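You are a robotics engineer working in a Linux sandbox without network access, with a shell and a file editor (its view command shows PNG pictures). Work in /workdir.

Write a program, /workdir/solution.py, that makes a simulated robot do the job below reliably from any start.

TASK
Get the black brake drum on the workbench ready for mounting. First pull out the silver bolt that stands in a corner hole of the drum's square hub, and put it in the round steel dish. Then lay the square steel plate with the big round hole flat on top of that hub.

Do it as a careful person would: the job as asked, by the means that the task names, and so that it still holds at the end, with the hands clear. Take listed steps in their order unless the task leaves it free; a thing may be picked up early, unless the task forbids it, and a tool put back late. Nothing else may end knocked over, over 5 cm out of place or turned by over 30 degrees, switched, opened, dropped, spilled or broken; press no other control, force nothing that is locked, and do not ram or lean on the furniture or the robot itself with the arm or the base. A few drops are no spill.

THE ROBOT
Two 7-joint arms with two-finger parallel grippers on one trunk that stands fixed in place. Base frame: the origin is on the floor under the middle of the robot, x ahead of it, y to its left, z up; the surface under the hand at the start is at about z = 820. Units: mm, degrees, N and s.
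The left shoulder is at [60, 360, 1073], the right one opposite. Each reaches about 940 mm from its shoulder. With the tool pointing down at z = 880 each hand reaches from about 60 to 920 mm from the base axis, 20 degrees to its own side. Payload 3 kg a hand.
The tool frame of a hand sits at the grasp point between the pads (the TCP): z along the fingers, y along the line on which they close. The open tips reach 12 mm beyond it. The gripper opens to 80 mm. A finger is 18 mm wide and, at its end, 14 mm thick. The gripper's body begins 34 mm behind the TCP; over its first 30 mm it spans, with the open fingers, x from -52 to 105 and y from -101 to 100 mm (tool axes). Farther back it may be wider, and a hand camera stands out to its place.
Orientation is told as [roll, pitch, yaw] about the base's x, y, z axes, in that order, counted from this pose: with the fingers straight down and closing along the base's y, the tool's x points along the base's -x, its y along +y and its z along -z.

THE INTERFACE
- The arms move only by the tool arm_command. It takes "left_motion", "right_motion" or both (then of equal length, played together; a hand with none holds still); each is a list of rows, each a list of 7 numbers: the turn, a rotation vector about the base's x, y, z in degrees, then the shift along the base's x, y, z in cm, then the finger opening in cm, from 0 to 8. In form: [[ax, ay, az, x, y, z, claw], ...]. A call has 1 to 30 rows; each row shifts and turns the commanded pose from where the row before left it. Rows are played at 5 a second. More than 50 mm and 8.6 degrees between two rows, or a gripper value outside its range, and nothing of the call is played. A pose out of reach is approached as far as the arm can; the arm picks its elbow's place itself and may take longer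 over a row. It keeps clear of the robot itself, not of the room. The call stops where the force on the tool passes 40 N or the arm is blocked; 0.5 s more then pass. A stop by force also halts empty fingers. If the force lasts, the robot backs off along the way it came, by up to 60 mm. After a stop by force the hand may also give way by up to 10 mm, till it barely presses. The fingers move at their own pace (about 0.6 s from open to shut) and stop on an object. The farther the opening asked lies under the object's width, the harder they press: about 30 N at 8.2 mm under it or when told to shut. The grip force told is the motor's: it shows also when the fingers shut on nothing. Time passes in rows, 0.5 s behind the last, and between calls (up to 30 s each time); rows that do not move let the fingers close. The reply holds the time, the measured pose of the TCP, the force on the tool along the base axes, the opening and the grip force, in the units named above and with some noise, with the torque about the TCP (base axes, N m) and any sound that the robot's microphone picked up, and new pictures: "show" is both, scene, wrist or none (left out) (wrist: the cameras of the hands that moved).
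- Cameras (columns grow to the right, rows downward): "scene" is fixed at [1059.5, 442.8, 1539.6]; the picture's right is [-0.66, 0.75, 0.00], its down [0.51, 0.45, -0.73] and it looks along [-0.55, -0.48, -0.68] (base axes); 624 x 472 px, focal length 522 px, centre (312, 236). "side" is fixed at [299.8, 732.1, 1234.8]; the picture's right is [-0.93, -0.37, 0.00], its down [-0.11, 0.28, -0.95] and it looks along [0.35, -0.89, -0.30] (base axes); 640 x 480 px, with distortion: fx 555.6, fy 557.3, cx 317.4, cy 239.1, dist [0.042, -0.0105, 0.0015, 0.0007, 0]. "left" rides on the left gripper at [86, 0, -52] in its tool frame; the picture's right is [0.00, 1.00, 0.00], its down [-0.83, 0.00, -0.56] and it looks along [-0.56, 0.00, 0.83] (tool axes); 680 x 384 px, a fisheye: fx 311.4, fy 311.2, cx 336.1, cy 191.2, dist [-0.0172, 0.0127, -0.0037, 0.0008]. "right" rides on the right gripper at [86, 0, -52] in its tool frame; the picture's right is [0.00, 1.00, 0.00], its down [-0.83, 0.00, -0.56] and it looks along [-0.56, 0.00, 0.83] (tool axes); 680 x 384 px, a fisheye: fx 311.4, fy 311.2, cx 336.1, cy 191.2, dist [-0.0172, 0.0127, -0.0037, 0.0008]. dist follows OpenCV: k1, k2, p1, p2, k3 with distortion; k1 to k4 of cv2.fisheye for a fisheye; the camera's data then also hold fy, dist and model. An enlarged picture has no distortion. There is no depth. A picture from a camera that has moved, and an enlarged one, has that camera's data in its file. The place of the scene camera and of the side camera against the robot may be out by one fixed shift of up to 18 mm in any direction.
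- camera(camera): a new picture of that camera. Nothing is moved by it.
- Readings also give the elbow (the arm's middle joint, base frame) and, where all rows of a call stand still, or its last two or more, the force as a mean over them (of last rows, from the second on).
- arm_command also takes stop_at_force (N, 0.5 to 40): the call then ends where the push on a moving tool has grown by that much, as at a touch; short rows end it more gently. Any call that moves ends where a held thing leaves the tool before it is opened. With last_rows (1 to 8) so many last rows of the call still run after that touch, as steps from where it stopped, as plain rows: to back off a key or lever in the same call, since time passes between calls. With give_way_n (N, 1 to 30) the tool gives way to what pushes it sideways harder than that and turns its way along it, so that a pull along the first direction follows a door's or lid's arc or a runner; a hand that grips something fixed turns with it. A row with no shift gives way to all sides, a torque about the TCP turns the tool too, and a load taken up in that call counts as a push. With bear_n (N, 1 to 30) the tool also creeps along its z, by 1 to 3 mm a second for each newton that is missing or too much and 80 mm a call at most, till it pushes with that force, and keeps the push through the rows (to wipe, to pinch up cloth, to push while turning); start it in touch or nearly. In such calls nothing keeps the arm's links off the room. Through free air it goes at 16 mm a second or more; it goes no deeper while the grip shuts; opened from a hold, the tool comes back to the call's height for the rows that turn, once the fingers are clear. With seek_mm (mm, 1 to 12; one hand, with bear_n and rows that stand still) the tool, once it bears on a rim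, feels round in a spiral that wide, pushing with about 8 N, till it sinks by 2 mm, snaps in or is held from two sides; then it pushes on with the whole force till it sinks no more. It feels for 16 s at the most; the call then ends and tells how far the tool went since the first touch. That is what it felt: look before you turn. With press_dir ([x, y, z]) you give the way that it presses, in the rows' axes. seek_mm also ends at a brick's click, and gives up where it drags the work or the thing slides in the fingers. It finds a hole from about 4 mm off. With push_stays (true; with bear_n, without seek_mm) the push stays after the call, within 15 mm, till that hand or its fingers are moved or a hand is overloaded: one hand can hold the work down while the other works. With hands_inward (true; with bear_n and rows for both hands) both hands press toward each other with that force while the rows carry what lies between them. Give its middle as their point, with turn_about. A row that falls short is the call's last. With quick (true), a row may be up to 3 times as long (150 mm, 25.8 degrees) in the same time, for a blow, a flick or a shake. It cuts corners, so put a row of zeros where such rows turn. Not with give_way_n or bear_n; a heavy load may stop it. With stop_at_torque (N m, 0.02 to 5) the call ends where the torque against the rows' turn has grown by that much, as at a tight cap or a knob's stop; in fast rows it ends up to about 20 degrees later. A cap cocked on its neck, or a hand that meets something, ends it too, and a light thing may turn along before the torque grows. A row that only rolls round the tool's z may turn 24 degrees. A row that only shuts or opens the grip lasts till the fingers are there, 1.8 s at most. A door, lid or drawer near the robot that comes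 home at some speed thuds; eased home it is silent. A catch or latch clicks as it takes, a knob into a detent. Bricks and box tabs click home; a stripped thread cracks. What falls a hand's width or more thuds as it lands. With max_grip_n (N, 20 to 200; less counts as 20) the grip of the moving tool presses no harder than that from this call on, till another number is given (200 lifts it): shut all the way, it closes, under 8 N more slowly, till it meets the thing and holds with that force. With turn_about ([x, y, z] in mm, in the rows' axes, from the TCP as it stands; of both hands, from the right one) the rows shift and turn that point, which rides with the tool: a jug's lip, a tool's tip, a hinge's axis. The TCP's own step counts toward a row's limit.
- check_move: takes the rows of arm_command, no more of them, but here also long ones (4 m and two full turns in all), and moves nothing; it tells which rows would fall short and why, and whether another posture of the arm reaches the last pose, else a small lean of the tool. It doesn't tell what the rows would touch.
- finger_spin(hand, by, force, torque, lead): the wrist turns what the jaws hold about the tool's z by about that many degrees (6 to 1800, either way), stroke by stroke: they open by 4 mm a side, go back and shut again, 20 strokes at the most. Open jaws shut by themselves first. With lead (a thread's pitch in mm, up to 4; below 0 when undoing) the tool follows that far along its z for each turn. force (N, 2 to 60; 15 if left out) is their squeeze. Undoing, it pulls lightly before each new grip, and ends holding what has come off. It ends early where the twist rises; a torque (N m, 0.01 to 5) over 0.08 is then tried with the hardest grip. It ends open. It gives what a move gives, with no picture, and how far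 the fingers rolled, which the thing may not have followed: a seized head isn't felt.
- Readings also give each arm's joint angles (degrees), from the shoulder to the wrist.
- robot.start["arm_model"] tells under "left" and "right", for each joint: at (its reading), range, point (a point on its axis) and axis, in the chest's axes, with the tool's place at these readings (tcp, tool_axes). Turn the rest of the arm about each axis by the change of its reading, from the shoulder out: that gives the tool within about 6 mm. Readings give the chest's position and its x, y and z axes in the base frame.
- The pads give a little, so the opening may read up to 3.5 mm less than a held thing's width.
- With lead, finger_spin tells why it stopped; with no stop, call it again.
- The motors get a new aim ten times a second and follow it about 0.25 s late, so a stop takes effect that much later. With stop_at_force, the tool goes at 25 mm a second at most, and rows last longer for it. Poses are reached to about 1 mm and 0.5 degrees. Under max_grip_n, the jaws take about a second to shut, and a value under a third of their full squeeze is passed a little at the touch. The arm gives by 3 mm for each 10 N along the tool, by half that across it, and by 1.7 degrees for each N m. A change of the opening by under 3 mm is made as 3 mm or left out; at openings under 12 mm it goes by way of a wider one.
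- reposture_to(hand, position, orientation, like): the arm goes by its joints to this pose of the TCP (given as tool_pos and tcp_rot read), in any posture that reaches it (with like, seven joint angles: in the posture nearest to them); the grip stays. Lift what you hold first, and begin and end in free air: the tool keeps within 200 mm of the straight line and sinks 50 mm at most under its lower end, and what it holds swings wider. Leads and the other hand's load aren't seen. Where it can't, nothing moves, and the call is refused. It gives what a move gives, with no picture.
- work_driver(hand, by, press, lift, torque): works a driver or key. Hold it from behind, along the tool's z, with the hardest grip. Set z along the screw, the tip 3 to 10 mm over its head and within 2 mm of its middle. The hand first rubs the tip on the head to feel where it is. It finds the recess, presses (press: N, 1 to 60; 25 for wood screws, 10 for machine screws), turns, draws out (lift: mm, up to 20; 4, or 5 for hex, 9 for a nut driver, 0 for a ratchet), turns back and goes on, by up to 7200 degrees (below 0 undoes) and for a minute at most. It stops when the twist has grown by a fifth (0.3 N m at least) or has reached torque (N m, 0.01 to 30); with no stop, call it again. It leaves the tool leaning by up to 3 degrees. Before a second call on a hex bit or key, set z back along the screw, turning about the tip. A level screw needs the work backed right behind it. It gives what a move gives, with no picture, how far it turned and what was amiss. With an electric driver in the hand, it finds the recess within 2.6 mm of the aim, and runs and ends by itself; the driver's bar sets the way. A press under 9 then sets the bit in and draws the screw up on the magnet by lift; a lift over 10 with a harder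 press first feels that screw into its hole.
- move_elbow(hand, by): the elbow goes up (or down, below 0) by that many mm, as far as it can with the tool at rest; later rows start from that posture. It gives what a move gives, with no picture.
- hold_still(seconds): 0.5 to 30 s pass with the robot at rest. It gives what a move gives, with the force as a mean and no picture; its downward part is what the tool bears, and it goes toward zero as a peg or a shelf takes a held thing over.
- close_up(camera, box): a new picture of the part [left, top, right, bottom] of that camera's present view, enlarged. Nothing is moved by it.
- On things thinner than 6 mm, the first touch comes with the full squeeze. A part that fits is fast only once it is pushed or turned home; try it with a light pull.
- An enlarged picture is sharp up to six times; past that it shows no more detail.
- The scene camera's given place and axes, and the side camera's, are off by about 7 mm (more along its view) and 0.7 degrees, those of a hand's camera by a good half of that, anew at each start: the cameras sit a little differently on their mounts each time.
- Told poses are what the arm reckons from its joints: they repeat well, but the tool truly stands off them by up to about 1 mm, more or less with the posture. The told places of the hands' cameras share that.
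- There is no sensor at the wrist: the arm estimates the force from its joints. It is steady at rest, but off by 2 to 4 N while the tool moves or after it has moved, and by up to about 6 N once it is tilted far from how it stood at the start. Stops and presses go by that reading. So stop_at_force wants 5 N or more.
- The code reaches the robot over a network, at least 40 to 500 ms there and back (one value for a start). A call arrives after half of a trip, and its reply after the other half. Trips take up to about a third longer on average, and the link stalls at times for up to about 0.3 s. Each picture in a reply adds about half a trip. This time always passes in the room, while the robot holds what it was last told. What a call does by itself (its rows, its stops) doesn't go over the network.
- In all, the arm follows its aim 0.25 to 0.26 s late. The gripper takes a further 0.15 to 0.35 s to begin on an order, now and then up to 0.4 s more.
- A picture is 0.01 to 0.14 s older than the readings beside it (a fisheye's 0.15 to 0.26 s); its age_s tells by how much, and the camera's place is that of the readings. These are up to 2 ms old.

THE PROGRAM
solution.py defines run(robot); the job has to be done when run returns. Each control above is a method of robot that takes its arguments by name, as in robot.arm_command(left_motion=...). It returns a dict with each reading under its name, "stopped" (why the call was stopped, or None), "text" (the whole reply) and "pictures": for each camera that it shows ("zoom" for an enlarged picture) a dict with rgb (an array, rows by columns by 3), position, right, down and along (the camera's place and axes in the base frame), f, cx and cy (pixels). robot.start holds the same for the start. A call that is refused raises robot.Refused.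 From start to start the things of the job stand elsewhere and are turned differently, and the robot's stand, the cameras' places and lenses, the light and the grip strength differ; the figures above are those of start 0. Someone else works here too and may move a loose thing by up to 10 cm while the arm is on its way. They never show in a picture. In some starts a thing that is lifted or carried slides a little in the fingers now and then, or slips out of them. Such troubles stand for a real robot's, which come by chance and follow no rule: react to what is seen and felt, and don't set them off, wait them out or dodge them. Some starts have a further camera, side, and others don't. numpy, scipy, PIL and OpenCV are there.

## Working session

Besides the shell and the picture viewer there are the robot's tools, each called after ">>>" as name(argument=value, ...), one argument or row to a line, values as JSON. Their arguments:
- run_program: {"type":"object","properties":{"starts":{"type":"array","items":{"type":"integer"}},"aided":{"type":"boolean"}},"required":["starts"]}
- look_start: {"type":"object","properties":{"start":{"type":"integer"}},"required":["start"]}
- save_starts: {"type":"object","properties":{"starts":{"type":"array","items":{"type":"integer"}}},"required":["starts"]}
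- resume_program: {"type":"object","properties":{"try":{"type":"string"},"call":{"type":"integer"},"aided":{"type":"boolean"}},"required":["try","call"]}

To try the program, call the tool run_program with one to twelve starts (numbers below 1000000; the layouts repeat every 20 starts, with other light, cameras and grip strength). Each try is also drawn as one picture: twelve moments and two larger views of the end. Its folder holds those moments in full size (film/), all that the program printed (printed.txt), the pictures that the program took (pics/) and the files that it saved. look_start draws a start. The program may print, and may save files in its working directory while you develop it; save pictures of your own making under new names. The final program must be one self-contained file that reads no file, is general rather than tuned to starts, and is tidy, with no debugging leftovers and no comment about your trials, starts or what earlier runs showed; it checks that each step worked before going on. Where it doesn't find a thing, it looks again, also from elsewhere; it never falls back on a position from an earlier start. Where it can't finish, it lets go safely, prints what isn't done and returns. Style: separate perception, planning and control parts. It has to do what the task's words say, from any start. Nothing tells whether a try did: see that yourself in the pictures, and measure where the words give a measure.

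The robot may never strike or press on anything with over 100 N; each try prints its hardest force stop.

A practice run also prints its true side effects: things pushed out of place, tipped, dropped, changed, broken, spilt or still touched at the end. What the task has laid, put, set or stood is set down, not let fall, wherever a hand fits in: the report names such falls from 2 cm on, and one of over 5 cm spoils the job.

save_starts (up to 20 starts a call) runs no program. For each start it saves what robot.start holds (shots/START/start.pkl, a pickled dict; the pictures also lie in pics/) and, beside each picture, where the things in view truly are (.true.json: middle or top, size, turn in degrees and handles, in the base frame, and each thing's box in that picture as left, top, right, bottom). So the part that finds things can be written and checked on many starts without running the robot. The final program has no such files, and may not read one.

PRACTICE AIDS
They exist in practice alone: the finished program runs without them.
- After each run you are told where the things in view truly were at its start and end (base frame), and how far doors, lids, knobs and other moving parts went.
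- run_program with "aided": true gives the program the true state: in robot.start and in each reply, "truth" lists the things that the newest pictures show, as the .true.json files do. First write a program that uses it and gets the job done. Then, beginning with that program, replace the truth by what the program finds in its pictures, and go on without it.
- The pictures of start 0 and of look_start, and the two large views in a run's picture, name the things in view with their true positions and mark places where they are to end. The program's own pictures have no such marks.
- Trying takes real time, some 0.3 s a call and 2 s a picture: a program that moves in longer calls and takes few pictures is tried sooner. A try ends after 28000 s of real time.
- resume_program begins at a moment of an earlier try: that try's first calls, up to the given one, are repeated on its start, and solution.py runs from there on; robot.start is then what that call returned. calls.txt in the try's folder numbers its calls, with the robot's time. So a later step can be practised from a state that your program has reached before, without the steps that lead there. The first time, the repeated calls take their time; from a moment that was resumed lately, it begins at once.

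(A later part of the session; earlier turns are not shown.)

>>> run_program(
  starts=[188,189,190,191,192,193,194,195,41200,52321,63442,74563],
)

```text
start 188: the program ran to its end; ended at 357 s after 210 calls; force stops 0; side effects: none; picture: runs/076_start188/film.png
truly, at the start (base frame, mm): silver flange bolt middle [794.0, -101.0, 939.0], turned -46.0 degrees; steel parts dish middle [482.0, -92.0, 841.0], turned 175.0 degrees; steel setting plate middle [928.0, 474.0, 825.0], turned -143.0 degrees; right brake drum middle [798.0, -52.0, 888.0], turned -45.0 degrees; washer middle [505.0, -124.0, 835.0], turned 170.0 degrees; nut middle [510.0, -76.0, 838.0], turned -180.0 degrees; nut middle [480.0, -104.0, 838.0], turned -120.0 degrees; nut middle [467.0, -64.0, 838.0], turned -150.0 degrees; washer middle [448.0, -112.0, 835.0], turned 170.0 degrees
truly, at the end (base frame, mm): silver flange bolt middle [515.0, -99.0, 842.0], turned -36.0 degrees; steel parts dish middle [483.0, -92.0, 841.0], turned 174.0 degrees; steel setting plate middle [798.0, -52.0, 947.0], turned 140.0 degrees; right brake drum middle [798.0, -52.0, 888.0], turned -45.0 degrees
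Trouble: the thing to be drawn along was not felt where it was seen.

start 189: the program ran to its end; ended at 208 s after 119 calls; force stops 0; side effects: none; picture: runs/076_start189/film.png
truly, at the start (base frame, mm): silver flange bolt middle [662.0, -101.0, 939.0], turned -152.0 degrees; steel parts dish middle [357.0, -103.0, 841.0], turned -92.0 degrees; steel setting plate middle [336.0, 136.0, 825.0], turned 94.0 degrees; right brake drum middle [708.0, -118.0, 888.0], turned -152.0 degrees; washer middle [379.0, -136.0, 835.0], turned -97.0 degrees; nut middle [369.0, -105.0, 838.0], turned -27.0 degrees; washer middle [388.0, -79.0, 835.0], turned -97.0 degrees; nut middle [330.0, -120.0, 838.0], turned -57.0 degrees; nut middle [340.0, -76.0, 838.0], turned -87.0 degrees; sponge middle [560.0, 180.0, 836.0]; yellow flange bolt middle [612.0, 315.0, 840.0], turned 21.0 degrees
truly, at the end (base frame, mm): silver flange bolt middle [312.0, -109.0, 842.0], turned -69.0 degrees; steel parts dish middle [357.0, -103.0, 841.0], turned -92.0 degrees; steel setting plate middle [709.0, -118.0, 947.0], turned 31.0 degrees; right brake drum middle [708.0, -118.0, 888.0], turned -152.0 degrees

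start 190: the program ran to its end; ended at 255 s after 145 calls; force stops 1, the hardest at 40 N; side effects: none; picture: runs/076_start190/film.png
truly, at the start (base frame, mm): silver flange bolt middle [464.0, 419.0, 939.0], turned 79.0 degrees; steel parts dish middle [315.0, 85.0, 841.0], turned -8.0 degrees; steel setting plate middle [321.0, 652.0, 825.0], turned 61.0 degrees; right brake drum middle [422.0, 394.0, 888.0], turned 79.0 degrees; nut middle [329.0, 56.0, 838.0], turned 27.0 degrees; nut middle [286.0, 71.0, 838.0], turned -3.0 degrees; nut middle [318.0, 97.0, 838.0], turned 57.0 degrees; washer middle [350.0, 103.0, 835.0], turned -13.0 degrees; washer middle [294.0, 119.0, 835.0], turned -13.0 degrees; sponge middle [560.0, 630.0, 836.0]
truly, at the end (base frame, mm): silver flange bolt middle [342.0, 80.0, 842.0], turned 78.0 degrees; steel parts dish middle [315.0, 85.0, 841.0], turned -8.0 degrees; steel setting plate middle [423.0, 395.0, 947.0], turned 79.0 degrees; right brake drum middle [423.0, 394.0, 888.0], turned 79.0 degrees
Trouble: the plate is not seen in its place.

start 191: the program ran to its end; ended at 248 s after 140 calls; force stops 0; side effects: none; picture: runs/076_start191/film.png
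truly, at the start (base frame, mm): silver flange bolt middle [551.0, 269.0, 939.0], turned -87.0 degrees; steel parts dish middle [317.0, 64.0, 841.0], turned 7.0 degrees; steel setting plate middle [295.0, 550.0, 825.0], turned -44.0 degrees; right brake drum middle [586.0, 304.0, 888.0], turned -87.0 degrees; nut middle [338.0, 40.0, 838.0], turned 42.0 degrees; washer middle [346.0, 91.0, 835.0], turned 2.0 degrees; nut middle [317.0, 76.0, 838.0], turned 72.0 degrees
truly, at the end (base frame, mm): silver flange bolt middle [344.0, 63.0, 842.0], turned 94.0 degrees; steel parts dish middle [317.0, 64.0, 841.0], turned 7.0 degrees; steel setting plate middle [586.0, 302.0, 947.0], turned -85.0 degrees; right brake drum middle [586.0, 303.0, 888.0], turned -86.0 degrees
Trouble: the plate is not seen in its place.

start 192: the program ran to its end; ended at 247 s after 128 calls; force stops 0; side effects: none; picture: runs/076_start192/film.png
truly, at the start (base frame, mm): silver flange bolt middle [697.0, -85.0, 939.0], turned -166.0 degrees; steel parts dish middle [451.0, -344.0, 841.0], turned 99.0 degrees; steel setting plate middle [559.0, 365.0, 825.0], turned 43.0 degrees; right brake drum middle [738.0, -113.0, 888.0], turned -166.0 degrees; nut middle [475.0, -322.0, 838.0], turned 134.0 degrees; washer middle [423.0, -316.0, 835.0], turned 94.0 degrees; nut middle [439.0, -345.0, 838.0], turned 164.0 degrees; nut middle [473.0, -368.0, 838.0], turned 104.0 degrees; washer middle [425.0, -374.0, 835.0], turned 94.0 degrees; sponge middle [710.0, 230.0, 836.0]
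truly, at the end (base frame, mm): silver flange bolt middle [495.0, -332.0, 842.0], turned 53.0 degrees; steel parts dish middle [451.0, -344.0, 841.0], turned 99.0 degrees; steel setting plate middle [740.0, -114.0, 947.0], turned 17.0 degrees; right brake drum middle [738.0, -113.0, 888.0], turned -166.0 degrees; washer middle [425.0, -374.0, 835.0], turned 94.0 degrees; nut middle [439.0, -345.0, 838.0], turned 164.0 degrees; nut middle [473.0, -368.0, 838.0], turned 104.0 degrees; washer middle [423.0, -316.0, 835.0], turned 94.0 degrees; nut middle [475.0, -322.0, 838.0], turned 134.0 degrees

start 193: the program ran to its end; ended at 279 s after 157 calls; force stops 1, the hardest at 40 N; side effects: none; picture: runs/076_start193/film.png
truly, at the start (base frame, mm): silver flange bolt middle [555.0, 7.0, 939.0], turned -123.0 degrees; steel parts dish middle [567.0, -311.0, 841.0], turned 35.0 degrees; steel setting plate middle [758.0, 256.0, 825.0], turned 90.0 degrees; right brake drum middle [604.0, 14.0, 888.0], turned -123.0 degrees; nut middle [561.0, -301.0, 838.0], turned 100.0 degrees; nut middle [555.0, -341.0, 838.0], turned 40.0 degrees; washer middle [529.0, -301.0, 835.0], turned 30.0 degrees; nut middle [597.0, -323.0, 838.0], turned 70.0 degrees; washer middle [580.0, -274.0, 835.0], turned 30.0 degrees; crumpled paper ball middle [706.0, -497.0, 846.0], turned -135.0 degrees
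truly, at the end (base frame, mm): silver flange bolt middle [589.0, -302.0, 842.0], turned -64.0 degrees; steel parts dish middle [567.0, -311.0, 841.0], turned 35.0 degrees; steel setting plate middle [603.0, 13.0, 947.0], turned 53.0 degrees; right brake drum middle [604.0, 14.0, 888.0], turned -122.0 degrees
Trouble: the plate is not seen in its place.

start 194: the program ran to its end; ended at 224 s after 122 calls; force stops 0; side effects: none; picture: runs/076_start194/film.png
truly, at the start (base frame, mm): silver flange bolt middle [654.0, -207.0, 939.0], turned -43.0 degrees; steel parts dish middle [414.0, 1.0, 841.0], turned 123.0 degrees; steel setting plate middle [868.0, 416.0, 825.0], turned 122.0 degrees; right brake drum middle [655.0, -158.0, 888.0], turned -43.0 degrees; crumpled paper ball middle [671.0, -461.0, 846.0], turned -135.0 degrees
truly, at the end (base frame, mm): silver flange bolt middle [433.0, 14.0, 842.0], turned -72.0 degrees; steel parts dish middle [414.0, 1.0, 841.0], turned 123.0 degrees; steel setting plate middle [657.0, -158.0, 947.0], turned 141.0 degrees; right brake drum middle [655.0, -158.0, 888.0], turned -43.0 degrees

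start 195: the program ran to its end; ended at 321 s after 147 calls; force stops 0; side effects: none; picture: runs/076_start195/film.png
truly, at the start (base frame, mm): silver flange bolt middle [741.0, -143.0, 939.0], turned -131.0 degrees; steel parts dish middle [401.0, -35.0, 841.0], turned 2.0 degrees; steel setting plate middle [918.0, 337.0, 825.0], turned -152.0 degrees; right brake drum middle [791.0, -143.0, 888.0], turned -131.0 degrees; nut middle [420.0, -61.0, 838.0], turned 37.0 degrees; nut middle [375.0, -53.0, 838.0], turned 7.0 degrees; nut middle [402.0, -23.0, 838.0], turned 67.0 degrees; washer middle [432.0, -10.0, 835.0], turned -3.0 degrees; washer middle [374.0, -5.0, 835.0], turned -3.0 degrees
truly, at the end (base frame, mm): silver flange bolt middle [393.0, 7.0, 842.0], turned -113.0 degrees; steel parts dish middle [401.0, -35.0, 841.0], turned 2.0 degrees; steel setting plate middle [791.0, -143.0, 947.0], turned -129.0 degrees; right brake drum middle [790.0, -143.0, 888.0], turned -131.0 degrees

start 41200: the program ran to its end; ended at 241 s after 137 calls; force stops 0; side effects: none; picture: runs/076_start41200/film.png
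truly, at the start (base frame, mm): silver flange bolt middle [743.0, 17.0, 939.0], turned -135.0 degrees; steel parts dish middle [587.0, -180.0, 841.0], turned -91.0 degrees; steel setting plate middle [706.0, 215.0, 825.0], turned -34.0 degrees; right brake drum middle [792.0, 14.0, 888.0], turned -135.0 degrees; nut middle [560.0, -197.0, 838.0], turned -56.0 degrees; washer middle [610.0, -212.0, 835.0], turned -96.0 degrees; nut middle [599.0, -181.0, 838.0], turned -26.0 degrees; nut middle [570.0, -153.0, 838.0], turned -86.0 degrees; washer middle [618.0, -155.0, 835.0], turned -96.0 degrees; crumpled paper ball middle [742.0, -391.0, 846.0], turned -135.0 degrees
truly, at the end (base frame, mm): silver flange bolt middle [569.0, -180.0, 842.0], turned 60.0 degrees; steel parts dish middle [587.0, -180.0, 841.0], turned -91.0 degrees; steel setting plate middle [793.0, 14.0, 947.0], turned 39.0 degrees; right brake drum middle [792.0, 14.0, 888.0], turned -135.0 degrees

start 52321: the program ran to its end; ended at 375 s after 179 calls; force stops 0; side effects: none; picture: runs/076_start52321/film.png
truly, at the start (base frame, mm): silver flange bolt middle [750.0, -296.0, 939.0], turned 159.0 degrees; steel parts dish middle [438.0, -69.0, 841.0], turned 86.0 degrees; steel setting plate middle [697.0, 173.0, 825.0], turned -58.0 degrees; right brake drum middle [767.0, -342.0, 888.0], turned 159.0 degrees; nut middle [466.0, -53.0, 838.0], turned 121.0 degrees; crumpled paper ball middle [671.0, -532.0, 846.0], turned -135.0 degrees; washer middle [417.0, -36.0, 835.0], turned 81.0 degrees; nut middle [427.0, -67.0, 838.0], turned 151.0 degrees; nut middle [454.0, -97.0, 838.0], turned 91.0 degrees; sponge middle [877.0, 14.0, 836.0];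 washer middle [406.0, -93.0, 835.0], turned 81.0 degrees
truly, at the end (base frame, mm): silver flange bolt middle [463.0, -36.0, 842.0], turned -45.0 degrees; steel parts dish middle [438.0, -69.0, 841.0], turned 86.0 degrees; steel setting plate middle [767.0, -341.0, 947.0], turned -21.0 degrees; right brake drum middle [767.0, -341.0, 888.0], turned 159.0 degrees
Trouble: the plate is not seen in its place.

start 63442: the program ran to its end; ended at 210 s after 119 calls; force stops 1, the hardest at 40 N; side effects: none; picture: runs/076_start63442/film.png
truly, at the start (base frame, mm): silver flange bolt middle [708.0, -89.0, 939.0], turned -135.0 degrees; steel parts dish middle [504.0, -182.0, 841.0], turned -162.0 degrees; steel setting plate middle [663.0, 197.0, 825.0], turned 66.0 degrees; right brake drum middle [757.0, -92.0, 888.0], turned -135.0 degrees; washer middle [481.0, -214.0, 835.0], turned -167.0 degrees; nut middle [507.0, -193.0, 838.0], turned -97.0 degrees; nut middle [479.0, -162.0, 838.0], turned -127.0 degrees; washer middle [538.0, -203.0, 835.0], turned -167.0 degrees; nut middle [524.0, -157.0, 838.0], turned -157.0 degrees; sponge middle [912.0, 50.0, 836.0]
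truly, at the end (base frame, mm): silver flange bolt middle [489.0, -140.0, 842.0], turned -90.0 degrees; steel parts dish middle [504.0, -182.0, 841.0], turned -162.0 degrees; steel setting plate middle [756.0, -93.0, 947.0], turned 48.0 degrees; right brake drum middle [757.0, -92.0, 888.0], turned -135.0 degrees

start 74563: the program ran to its end; ended at 230 s after 133 calls; force stops 0; side effects: none; picture: runs/076_start74563/film.png
truly, at the start (base frame, mm): silver flange bolt middle [725.0, 99.0, 939.0], turned 41.0 degrees; steel parts dish middle [610.0, -292.0, 841.0], turned 102.0 degrees; steel setting plate middle [892.0, 365.0, 825.0], turned -91.0 degrees; right brake drum middle [676.0, 105.0, 888.0], turned 41.0 degrees; nut middle [633.0, -269.0, 838.0], turned 137.0 degrees; washer middle [581.0, -265.0, 835.0], turned 97.0 degrees; nut middle [598.0, -293.0, 838.0], turned 167.0 degrees; nut middle [633.0, -314.0, 838.0], turned 107.0 degrees; washer middle [586.0, -323.0, 835.0], turned 97.0 degrees; crumpled paper ball middle [742.0, -461.0, 846.0], turned -135.0 degrees
truly, at the end (base frame, mm): silver flange bolt middle [632.0, -288.0, 842.0], turned 37.0 degrees; steel parts dish middle [610.0, -292.0, 841.0], turned 102.0 degrees; steel setting plate middle [676.0, 105.0, 947.0], turned -138.0 degrees; right brake drum middle [676.0, 105.0, 888.0], turned 41.0 degrees
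```

View /workdir/runs/075_start187/film.png

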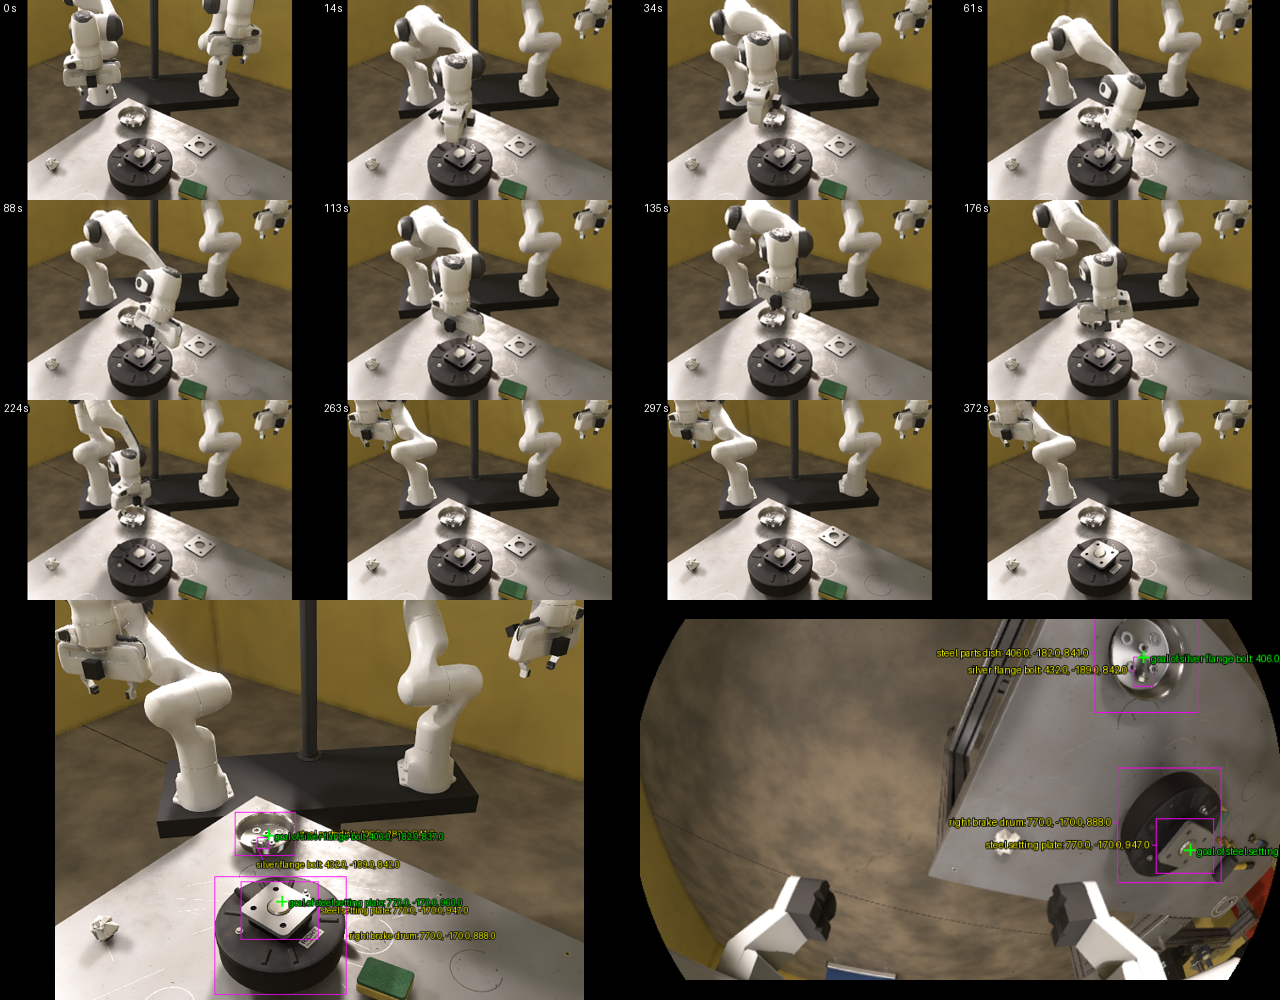

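>>> run_program(
  starts=[185684,296805,307926,419047,520168,631289,742410,853531,964652,175773,286894,398015],
)

```text
start 185684: the program ran to its end; ended at 206 s after 121 calls; force stops 0; side effects: none; picture: runs/077_start185684/film.png
truly, at the start (base frame, mm): silver flange bolt middle [710.0, -152.0, 939.0], turned -50.0 degrees; steel parts dish middle [394.0, -18.0, 841.0], turned 133.0 degrees; steel setting plate middle [897.0, 306.0, 825.0], turned -118.0 degrees; right brake drum middle [718.0, -104.0, 888.0], turned -50.0 degrees; crumpled paper ball middle [706.0, -426.0, 846.0], turned -135.0 degrees; sponge middle [912.0, 120.0, 836.0]; nut middle [401.0, 14.0, 838.0], turned 168.0 degrees; nut middle [425.0, -25.0, 838.0], turned 138.0 degrees
truly, at the end (base frame, mm): silver flange bolt middle [376.0, 22.0, 842.0], turned 114.0 degrees; steel parts dish middle [394.0, -18.0, 841.0], turned 133.0 degrees; steel setting plate middle [719.0, -105.0, 947.0], turned 127.0 degrees; right brake drum middle [718.0, -104.0, 888.0], turned -50.0 degrees

start 296805: the program ran to its end; ended at 324 s after 165 calls; force stops 0; side effects: none; picture: runs/077_start296805/film.png
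truly, at the start (base frame, mm): silver flange bolt middle [711.0, -111.0, 939.0], turned -138.0 degrees; steel parts dish middle [532.0, 21.0, 841.0], turned 123.0 degrees; steel setting plate middle [842.0, 377.0, 825.0], turned 160.0 degrees; right brake drum middle [759.0, -116.0, 888.0], turned -137.0 degrees; washer middle [520.0, -17.0, 835.0], turned 118.0 degrees; nut middle [561.0, 9.0, 838.0], turned 128.0 degrees; nut middle [521.0, 16.0, 838.0], turned -172.0 degrees; nut middle [544.0, 51.0, 838.0], turned 158.0 degrees; washer middle [495.0, 35.0, 835.0], turned 118.0 degrees; crumpled paper ball middle [706.0, -426.0, 846.0], turned -135.0 degrees
truly, at the end (base frame, mm): silver flange bolt middle [530.0, 65.0, 842.0], turned 120.0 degrees; steel parts dish middle [532.0, 21.0, 841.0], turned 123.0 degrees; steel setting plate middle [761.0, -115.0, 947.0], turned -141.0 degrees; right brake drum middle [759.0, -116.0, 888.0], turned -137.0 degrees
Trouble: the plate is not seen in its place.

start 307926: the program ran to its end; ended at 207 s after 124 calls; force stops 1, the hardest at 40 N; side effects: none; picture: runs/077_start307926/film.png
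truly, at the start (base frame, mm): silver flange bolt middle [669.0, 321.0, 939.0], turned 1.0 degrees; steel parts dish middle [552.0, 111.0, 841.0], turned -149.0 degrees; steel setting plate middle [367.0, 502.0, 825.0], turned 23.0 degrees; right brake drum middle [636.0, 357.0, 888.0], turned 1.0 degrees; washer middle [537.0, 74.0, 835.0], turned -154.0 degrees; nut middle [557.0, 100.0, 838.0], turned -84.0 degrees; nut middle [523.0, 125.0, 838.0], turned -114.0 degrees; washer middle [590.0, 98.0, 835.0], turned -154.0 degrees; nut middle [566.0, 140.0, 838.0], turned -144.0 degrees
truly, at the end (base frame, mm): silver flange bolt middle [532.0, 115.0, 842.0], turned -54.0 degrees; steel parts dish middle [552.0, 111.0, 841.0], turned -149.0 degrees; steel setting plate middle [636.0, 357.0, 947.0], turned -3.0 degrees; right brake drum middle [636.0, 356.0, 888.0], turned 1.0 degrees

start 419047: the program ran to its end; ended at 224 s after 137 calls; force stops 0; side effects: none; picture: runs/077_start419047/film.png
truly, at the start (base frame, mm): silver flange bolt middle [773.0, -121.0, 939.0], turned 134.0 degrees; steel parts dish middle [406.0, -182.0, 841.0], turned 83.0 degrees; steel setting plate middle [632.0, 107.0, 825.0], turned 38.0 degrees; right brake drum middle [770.0, -170.0, 888.0], turned 135.0 degrees; crumpled paper ball middle [671.0, -532.0, 846.0], turned -135.0 degrees; nut middle [420.0, -211.0, 838.0], turned 88.0 degrees; nut middle [435.0, -168.0, 838.0], turned 118.0 degrees; washer middle [373.0, -204.0, 835.0], turned 78.0 degrees; nut middle [394.0, -180.0, 838.0], turned 148.0 degrees
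truly, at the end (base frame, mm): silver flange bolt middle [424.0, -148.0, 842.0], turned -84.0 degrees; steel parts dish middle [406.0, -182.0, 841.0], turned 83.0 degrees; steel setting plate middle [770.0, -171.0, 947.0], turned -46.0 degrees; right brake drum middle [770.0, -170.0, 888.0], turned 135.0 degrees

start 520168: the program ran to its end; ended at 383 s after 204 calls; force stops 1, the hardest at 40 N; side effects: none; picture: runs/077_start520168/film.png
truly, at the start (base frame, mm): silver flange bolt middle [794.0, -101.0, 939.0], turned -46.0 degrees; steel parts dish middle [482.0, -92.0, 841.0], turned 175.0 degrees; steel setting plate middle [928.0, 474.0, 825.0], turned -143.0 degrees; right brake drum middle [798.0, -52.0, 888.0], turned -45.0 degrees; washer middle [505.0, -124.0, 835.0], turned 170.0 degrees; nut middle [510.0, -76.0, 838.0], turned -180.0 degrees; nut middle [480.0, -104.0, 838.0], turned -120.0 degrees; washer middle [448.0, -112.0, 835.0], turned 170.0 degrees; crumpled paper ball middle [706.0, -426.0, 846.0], turned -135.0 degrees; nut middle [467.0, -64.0, 838.0], turned -150.0 degrees
truly, at the end (base frame, mm): silver flange bolt middle [486.0, -39.0, 842.0], turned -89.0 degrees; steel parts dish middle [482.0, -92.0, 841.0], turned 175.0 degrees; steel setting plate middle [797.0, -52.0, 947.0], turned 140.0 degrees; right brake drum middle [798.0, -52.0, 888.0], turned -45.0 degrees
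Trouble: the thing to be drawn along was not felt where it was seen.

start 631289: the program ran to its end; ended at 241 s after 133 calls; force stops 0; side effects: none; picture: runs/077_start631289/film.png
truly, at the start (base frame, mm): silver flange bolt middle [662.0, -101.0, 939.0], turned -152.0 degrees; steel parts dish middle [357.0, -103.0, 841.0], turned -92.0 degrees; steel setting plate middle [336.0, 136.0, 825.0], turned 94.0 degrees; right brake drum middle [708.0, -118.0, 888.0], turned -152.0 degrees; washer middle [379.0, -136.0, 835.0], turned -97.0 degrees; nut middle [369.0, -104.0, 838.0], turned -27.0 degrees; washer middle [388.0, -79.0, 835.0], turned -97.0 degrees; nut middle [330.0, -120.0, 838.0], turned -57.0 degrees; nut middle [340.0, -76.0, 838.0], turned -87.0 degrees; sponge middle [560.0, 180.0, 836.0]; yellow flange bolt middle [612.0, 315.0, 840.0], turned 21.0 degrees; yellow flange bolt middle [600.0, 350.0, 840.0], turned -16.0 degrees; yellow flange bolt middle [612.0, 385.0, 840.0], turned -53.0 degrees; yellow flange bolt middle [600.0, 420.0, 840.0], turned -90.0 degrees
truly, at the end (base frame, mm): silver flange bolt middle [360.0, -77.0, 842.0], turned -65.0 degrees; steel parts dish middle [357.0, -103.0, 841.0], turned -92.0 degrees; steel setting plate middle [708.0, -118.0, 947.0], turned 24.0 degrees; right brake drum middle [708.0, -118.0, 888.0], turned -152.0 degrees

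start 742410: the program ran to its end; ended at 202 s after 121 calls; force stops 1, the hardest at 40 N; side effects: none; picture: runs/077_start742410/film.png
truly, at the start (base frame, mm): silver flange bolt middle [464.0, 419.0, 939.0], turned 79.0 degrees; steel parts dish middle [315.0, 85.0, 841.0], turned -8.0 degrees; steel setting plate middle [321.0, 652.0, 825.0], turned 61.0 degrees; right brake drum middle [422.0, 394.0, 888.0], turned 79.0 degrees; washer middle [350.0, 103.0, 835.0], turned -13.0 degrees; nut middle [329.0, 56.0, 838.0], turned 27.0 degrees; nut middle [318.0, 97.0, 838.0], turned 57.0 degrees; nut middle [286.0, 71.0, 838.0], turned -3.0 degrees; washer middle [294.0, 119.0, 835.0], turned -13.0 degrees
truly, at the end (base frame, mm): silver flange bolt middle [346.0, 78.0, 842.0], turned 79.0 degrees; steel parts dish middle [315.0, 85.0, 841.0], turned -8.0 degrees; steel setting plate middle [423.0, 394.0, 947.0], turned 79.0 degrees; right brake drum middle [423.0, 394.0, 888.0], turned 79.0 degrees

start 853531: the program ran to its end; ended at 256 s after 138 calls; force stops 0; side effects: none; picture: runs/077_start853531/film.png
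truly, at the start (base frame, mm): silver flange bolt middle [551.0, 269.0, 939.0], turned -87.0 degrees; steel parts dish middle [317.0, 64.0, 841.0], turned 7.0 degrees; steel setting plate middle [295.0, 550.0, 825.0], turned -44.0 degrees; right brake drum middle [586.0, 304.0, 888.0], turned -87.0 degrees; nut middle [338.0, 40.0, 838.0], turned 42.0 degrees; nut middle [293.0, 43.0, 838.0], turned 12.0 degrees; nut middle [317.0, 76.0, 838.0], turned 72.0 degrees; washer middle [346.0, 91.0, 835.0], turned 2.0 degrees; washer middle [288.0, 91.0, 835.0], turned 2.0 degrees; sponge middle [560.0, 630.0, 836.0]
truly, at the end (base frame, mm): silver flange bolt middle [300.0, 112.0, 842.0], turned 81.0 degrees; steel parts dish middle [317.0, 64.0, 841.0], turned 7.0 degrees; steel setting plate middle [586.0, 305.0, 947.0], turned -85.0 degrees; right brake drum middle [586.0, 304.0, 888.0], turned -86.0 degrees

start 964652: the program ran to its end; ended at 317 s after 197 calls; force stops 0; side effects: none; picture: runs/077_start964652/film.png
truly, at the start (base frame, mm): silver flange bolt middle [697.0, -85.0, 939.0], turned -166.0 degrees; steel parts dish middle [451.0, -344.0, 841.0], turned 99.0 degrees; steel setting plate middle [559.0, 365.0, 825.0], turned 43.0 degrees; right brake drum middle [738.0, -113.0, 888.0], turned -166.0 degrees; sponge middle [710.0, 230.0, 836.0]; nut middle [475.0, -322.0, 838.0], turned 134.0 degrees; washer middle [423.0, -316.0, 835.0], turned 94.0 degrees; nut middle [439.0, -345.0, 838.0], turned 164.0 degrees; nut middle [473.0, -368.0, 838.0], turned 104.0 degrees; washer middle [425.0, -374.0, 835.0], turned 94.0 degrees; yellow flange bolt middle [762.0, 365.0, 840.0], turned 21.0 degrees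; yellow flange bolt middle [750.0, 400.0, 840.0], turned -16.0 degrees; yellow flange bolt middle [762.0, 435.0, 840.0], turned -53.0 degrees
truly, at the end (base frame, mm): silver flange bolt middle [497.0, -325.0, 842.0], turned 140.0 degrees; steel parts dish middle [451.0, -345.0, 841.0], turned 100.0 degrees; steel setting plate middle [739.0, -114.0, 947.0], turned 18.0 degrees; right brake drum middle [738.0, -113.0, 888.0], turned -166.0 degrees; washer middle [426.0, -375.0, 835.0], turned 95.0 degrees; nut middle [439.0, -345.0, 838.0], turned 165.0 degrees; nut middle [473.0, -368.0, 838.0], turned 105.0 degrees; washer middle [423.0, -317.0, 835.0], turned 95.0 degrees; nut middle [475.0, -323.0, 838.0], turned 135.0 degrees
Trouble: the bolt has slipped out.

start 175773: the program ran to its end; ended at 273 s after 154 calls; force stops 0; side effects: none; picture: runs/077_start175773/film.png
truly, at the start (base frame, mm): silver flange bolt middle [555.0, 7.0, 939.0], turned -123.0 degrees; steel parts dish middle [567.0, -311.0, 841.0], turned 35.0 degrees; steel setting plate middle [758.0, 256.0, 825.0], turned 90.0 degrees; right brake drum middle [604.0, 14.0, 888.0], turned -123.0 degrees; washer middle [580.0, -274.0, 835.0], turned 30.0 degrees; washer middle [529.0, -301.0, 835.0], turned 30.0 degrees; nut middle [561.0, -301.0, 838.0], turned 100.0 degrees; nut middle [555.0, -341.0, 838.0], turned 40.0 degrees; nut middle [597.0, -323.0, 838.0], turned 70.0 degrees
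truly, at the end (base frame, mm): silver flange bolt middle [588.0, -304.0, 842.0], turned -64.0 degrees; steel parts dish middle [567.0, -311.0, 841.0], turned 35.0 degrees; steel setting plate middle [604.0, 13.0, 947.0], turned 50.0 degrees; right brake drum middle [604.0, 14.0, 888.0], turned -123.0 degrees
Trouble: the plate is not seen in its place.

start 286894: the program ran to its end; ended at 235 s after 124 calls; force stops 0; side effects: none; picture: runs/077_start286894/film.png
truly, at the start (base frame, mm): silver flange bolt middle [655.0, -207.0, 939.0], turned -43.0 degrees; steel parts dish middle [414.0, 1.0, 841.0], turned 123.0 degrees; steel setting plate middle [868.0, 416.0, 825.0], turned 122.0 degrees; right brake drum middle [656.0, -158.0, 888.0], turned -43.0 degrees; crumpled paper ball middle [671.0, -461.0, 846.0], turned -135.0 degrees; nut middle [426.0, 30.0, 838.0], turned 158.0 degrees; nut middle [443.0, -12.0, 838.0], turned 128.0 degrees; nut middle [403.0, -5.0, 838.0], turned -172.0 degrees; washer middle [377.0, 15.0, 835.0], turned 118.0 degrees; washer middle [402.0, -37.0, 835.0], turned 118.0 degrees
truly, at the end (base frame, mm): silver flange bolt middle [435.0, 10.0, 842.0], turned -68.0 degrees; steel parts dish middle [414.0, 1.0, 841.0], turned 123.0 degrees; steel setting plate middle [656.0, -159.0, 947.0], turned 145.0 degrees; right brake drum middle [656.0, -158.0, 888.0], turned -43.0 degrees

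start 398015: the program ran to its end; ended at 326 s after 149 calls; force stops 0; side effects: none; picture: runs/077_start398015/film.png
truly, at the start (base frame, mm): silver flange bolt middle [741.0, -143.0, 939.0], turned -131.0 degrees; steel parts dish middle [401.0, -35.0, 841.0], turned 2.0 degrees; steel setting plate middle [918.0, 337.0, 825.0], turned -152.0 degrees; right brake drum middle [791.0, -143.0, 888.0], turned -131.0 degrees; crumpled paper ball middle [671.0, -461.0, 846.0], turned -135.0 degrees; nut middle [420.0, -61.0, 838.0], turned 37.0 degrees; nut middle [375.0, -53.0, 838.0], turned 7.0 degrees
truly, at the end (base frame, mm): silver flange bolt middle [413.0, 8.0, 842.0], turned 80.0 degrees; steel parts dish middle [401.0, -34.0, 841.0], turned 2.0 degrees; steel setting plate middle [790.0, -141.0, 947.0], turned -128.0 degrees; right brake drum middle [791.0, -143.0, 888.0], turned -131.0 degrees
```

```bash
cd /workdir && for d in runs/07[567]_*; do cmp -s solution.py $d/solution.py && echo same || echo DIFF $d; done | sort | uniq -c; cat runs/07[567]_*/printed.txt | sed 's/(stopped in row.*left the tool.*/(held thing left the tool)/' | sort | uniq -c; grep -l "plate\|drawn along" runs/07[567]_*/printed.txt | wc -l; grep -c "truth\|pickle\|open(" solution.py
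```

```text
     36 same
      2 Trouble: the bolt has slipped out.
      1 Trouble: the fingers did not get into the plate's hole.
      9 Trouble: the plate is not seen in its place.
      1 Trouble: the right arm was stopped (held thing left the tool)
      2 Trouble: the thing to be drawn along was not felt where it was seen.
12
0
```

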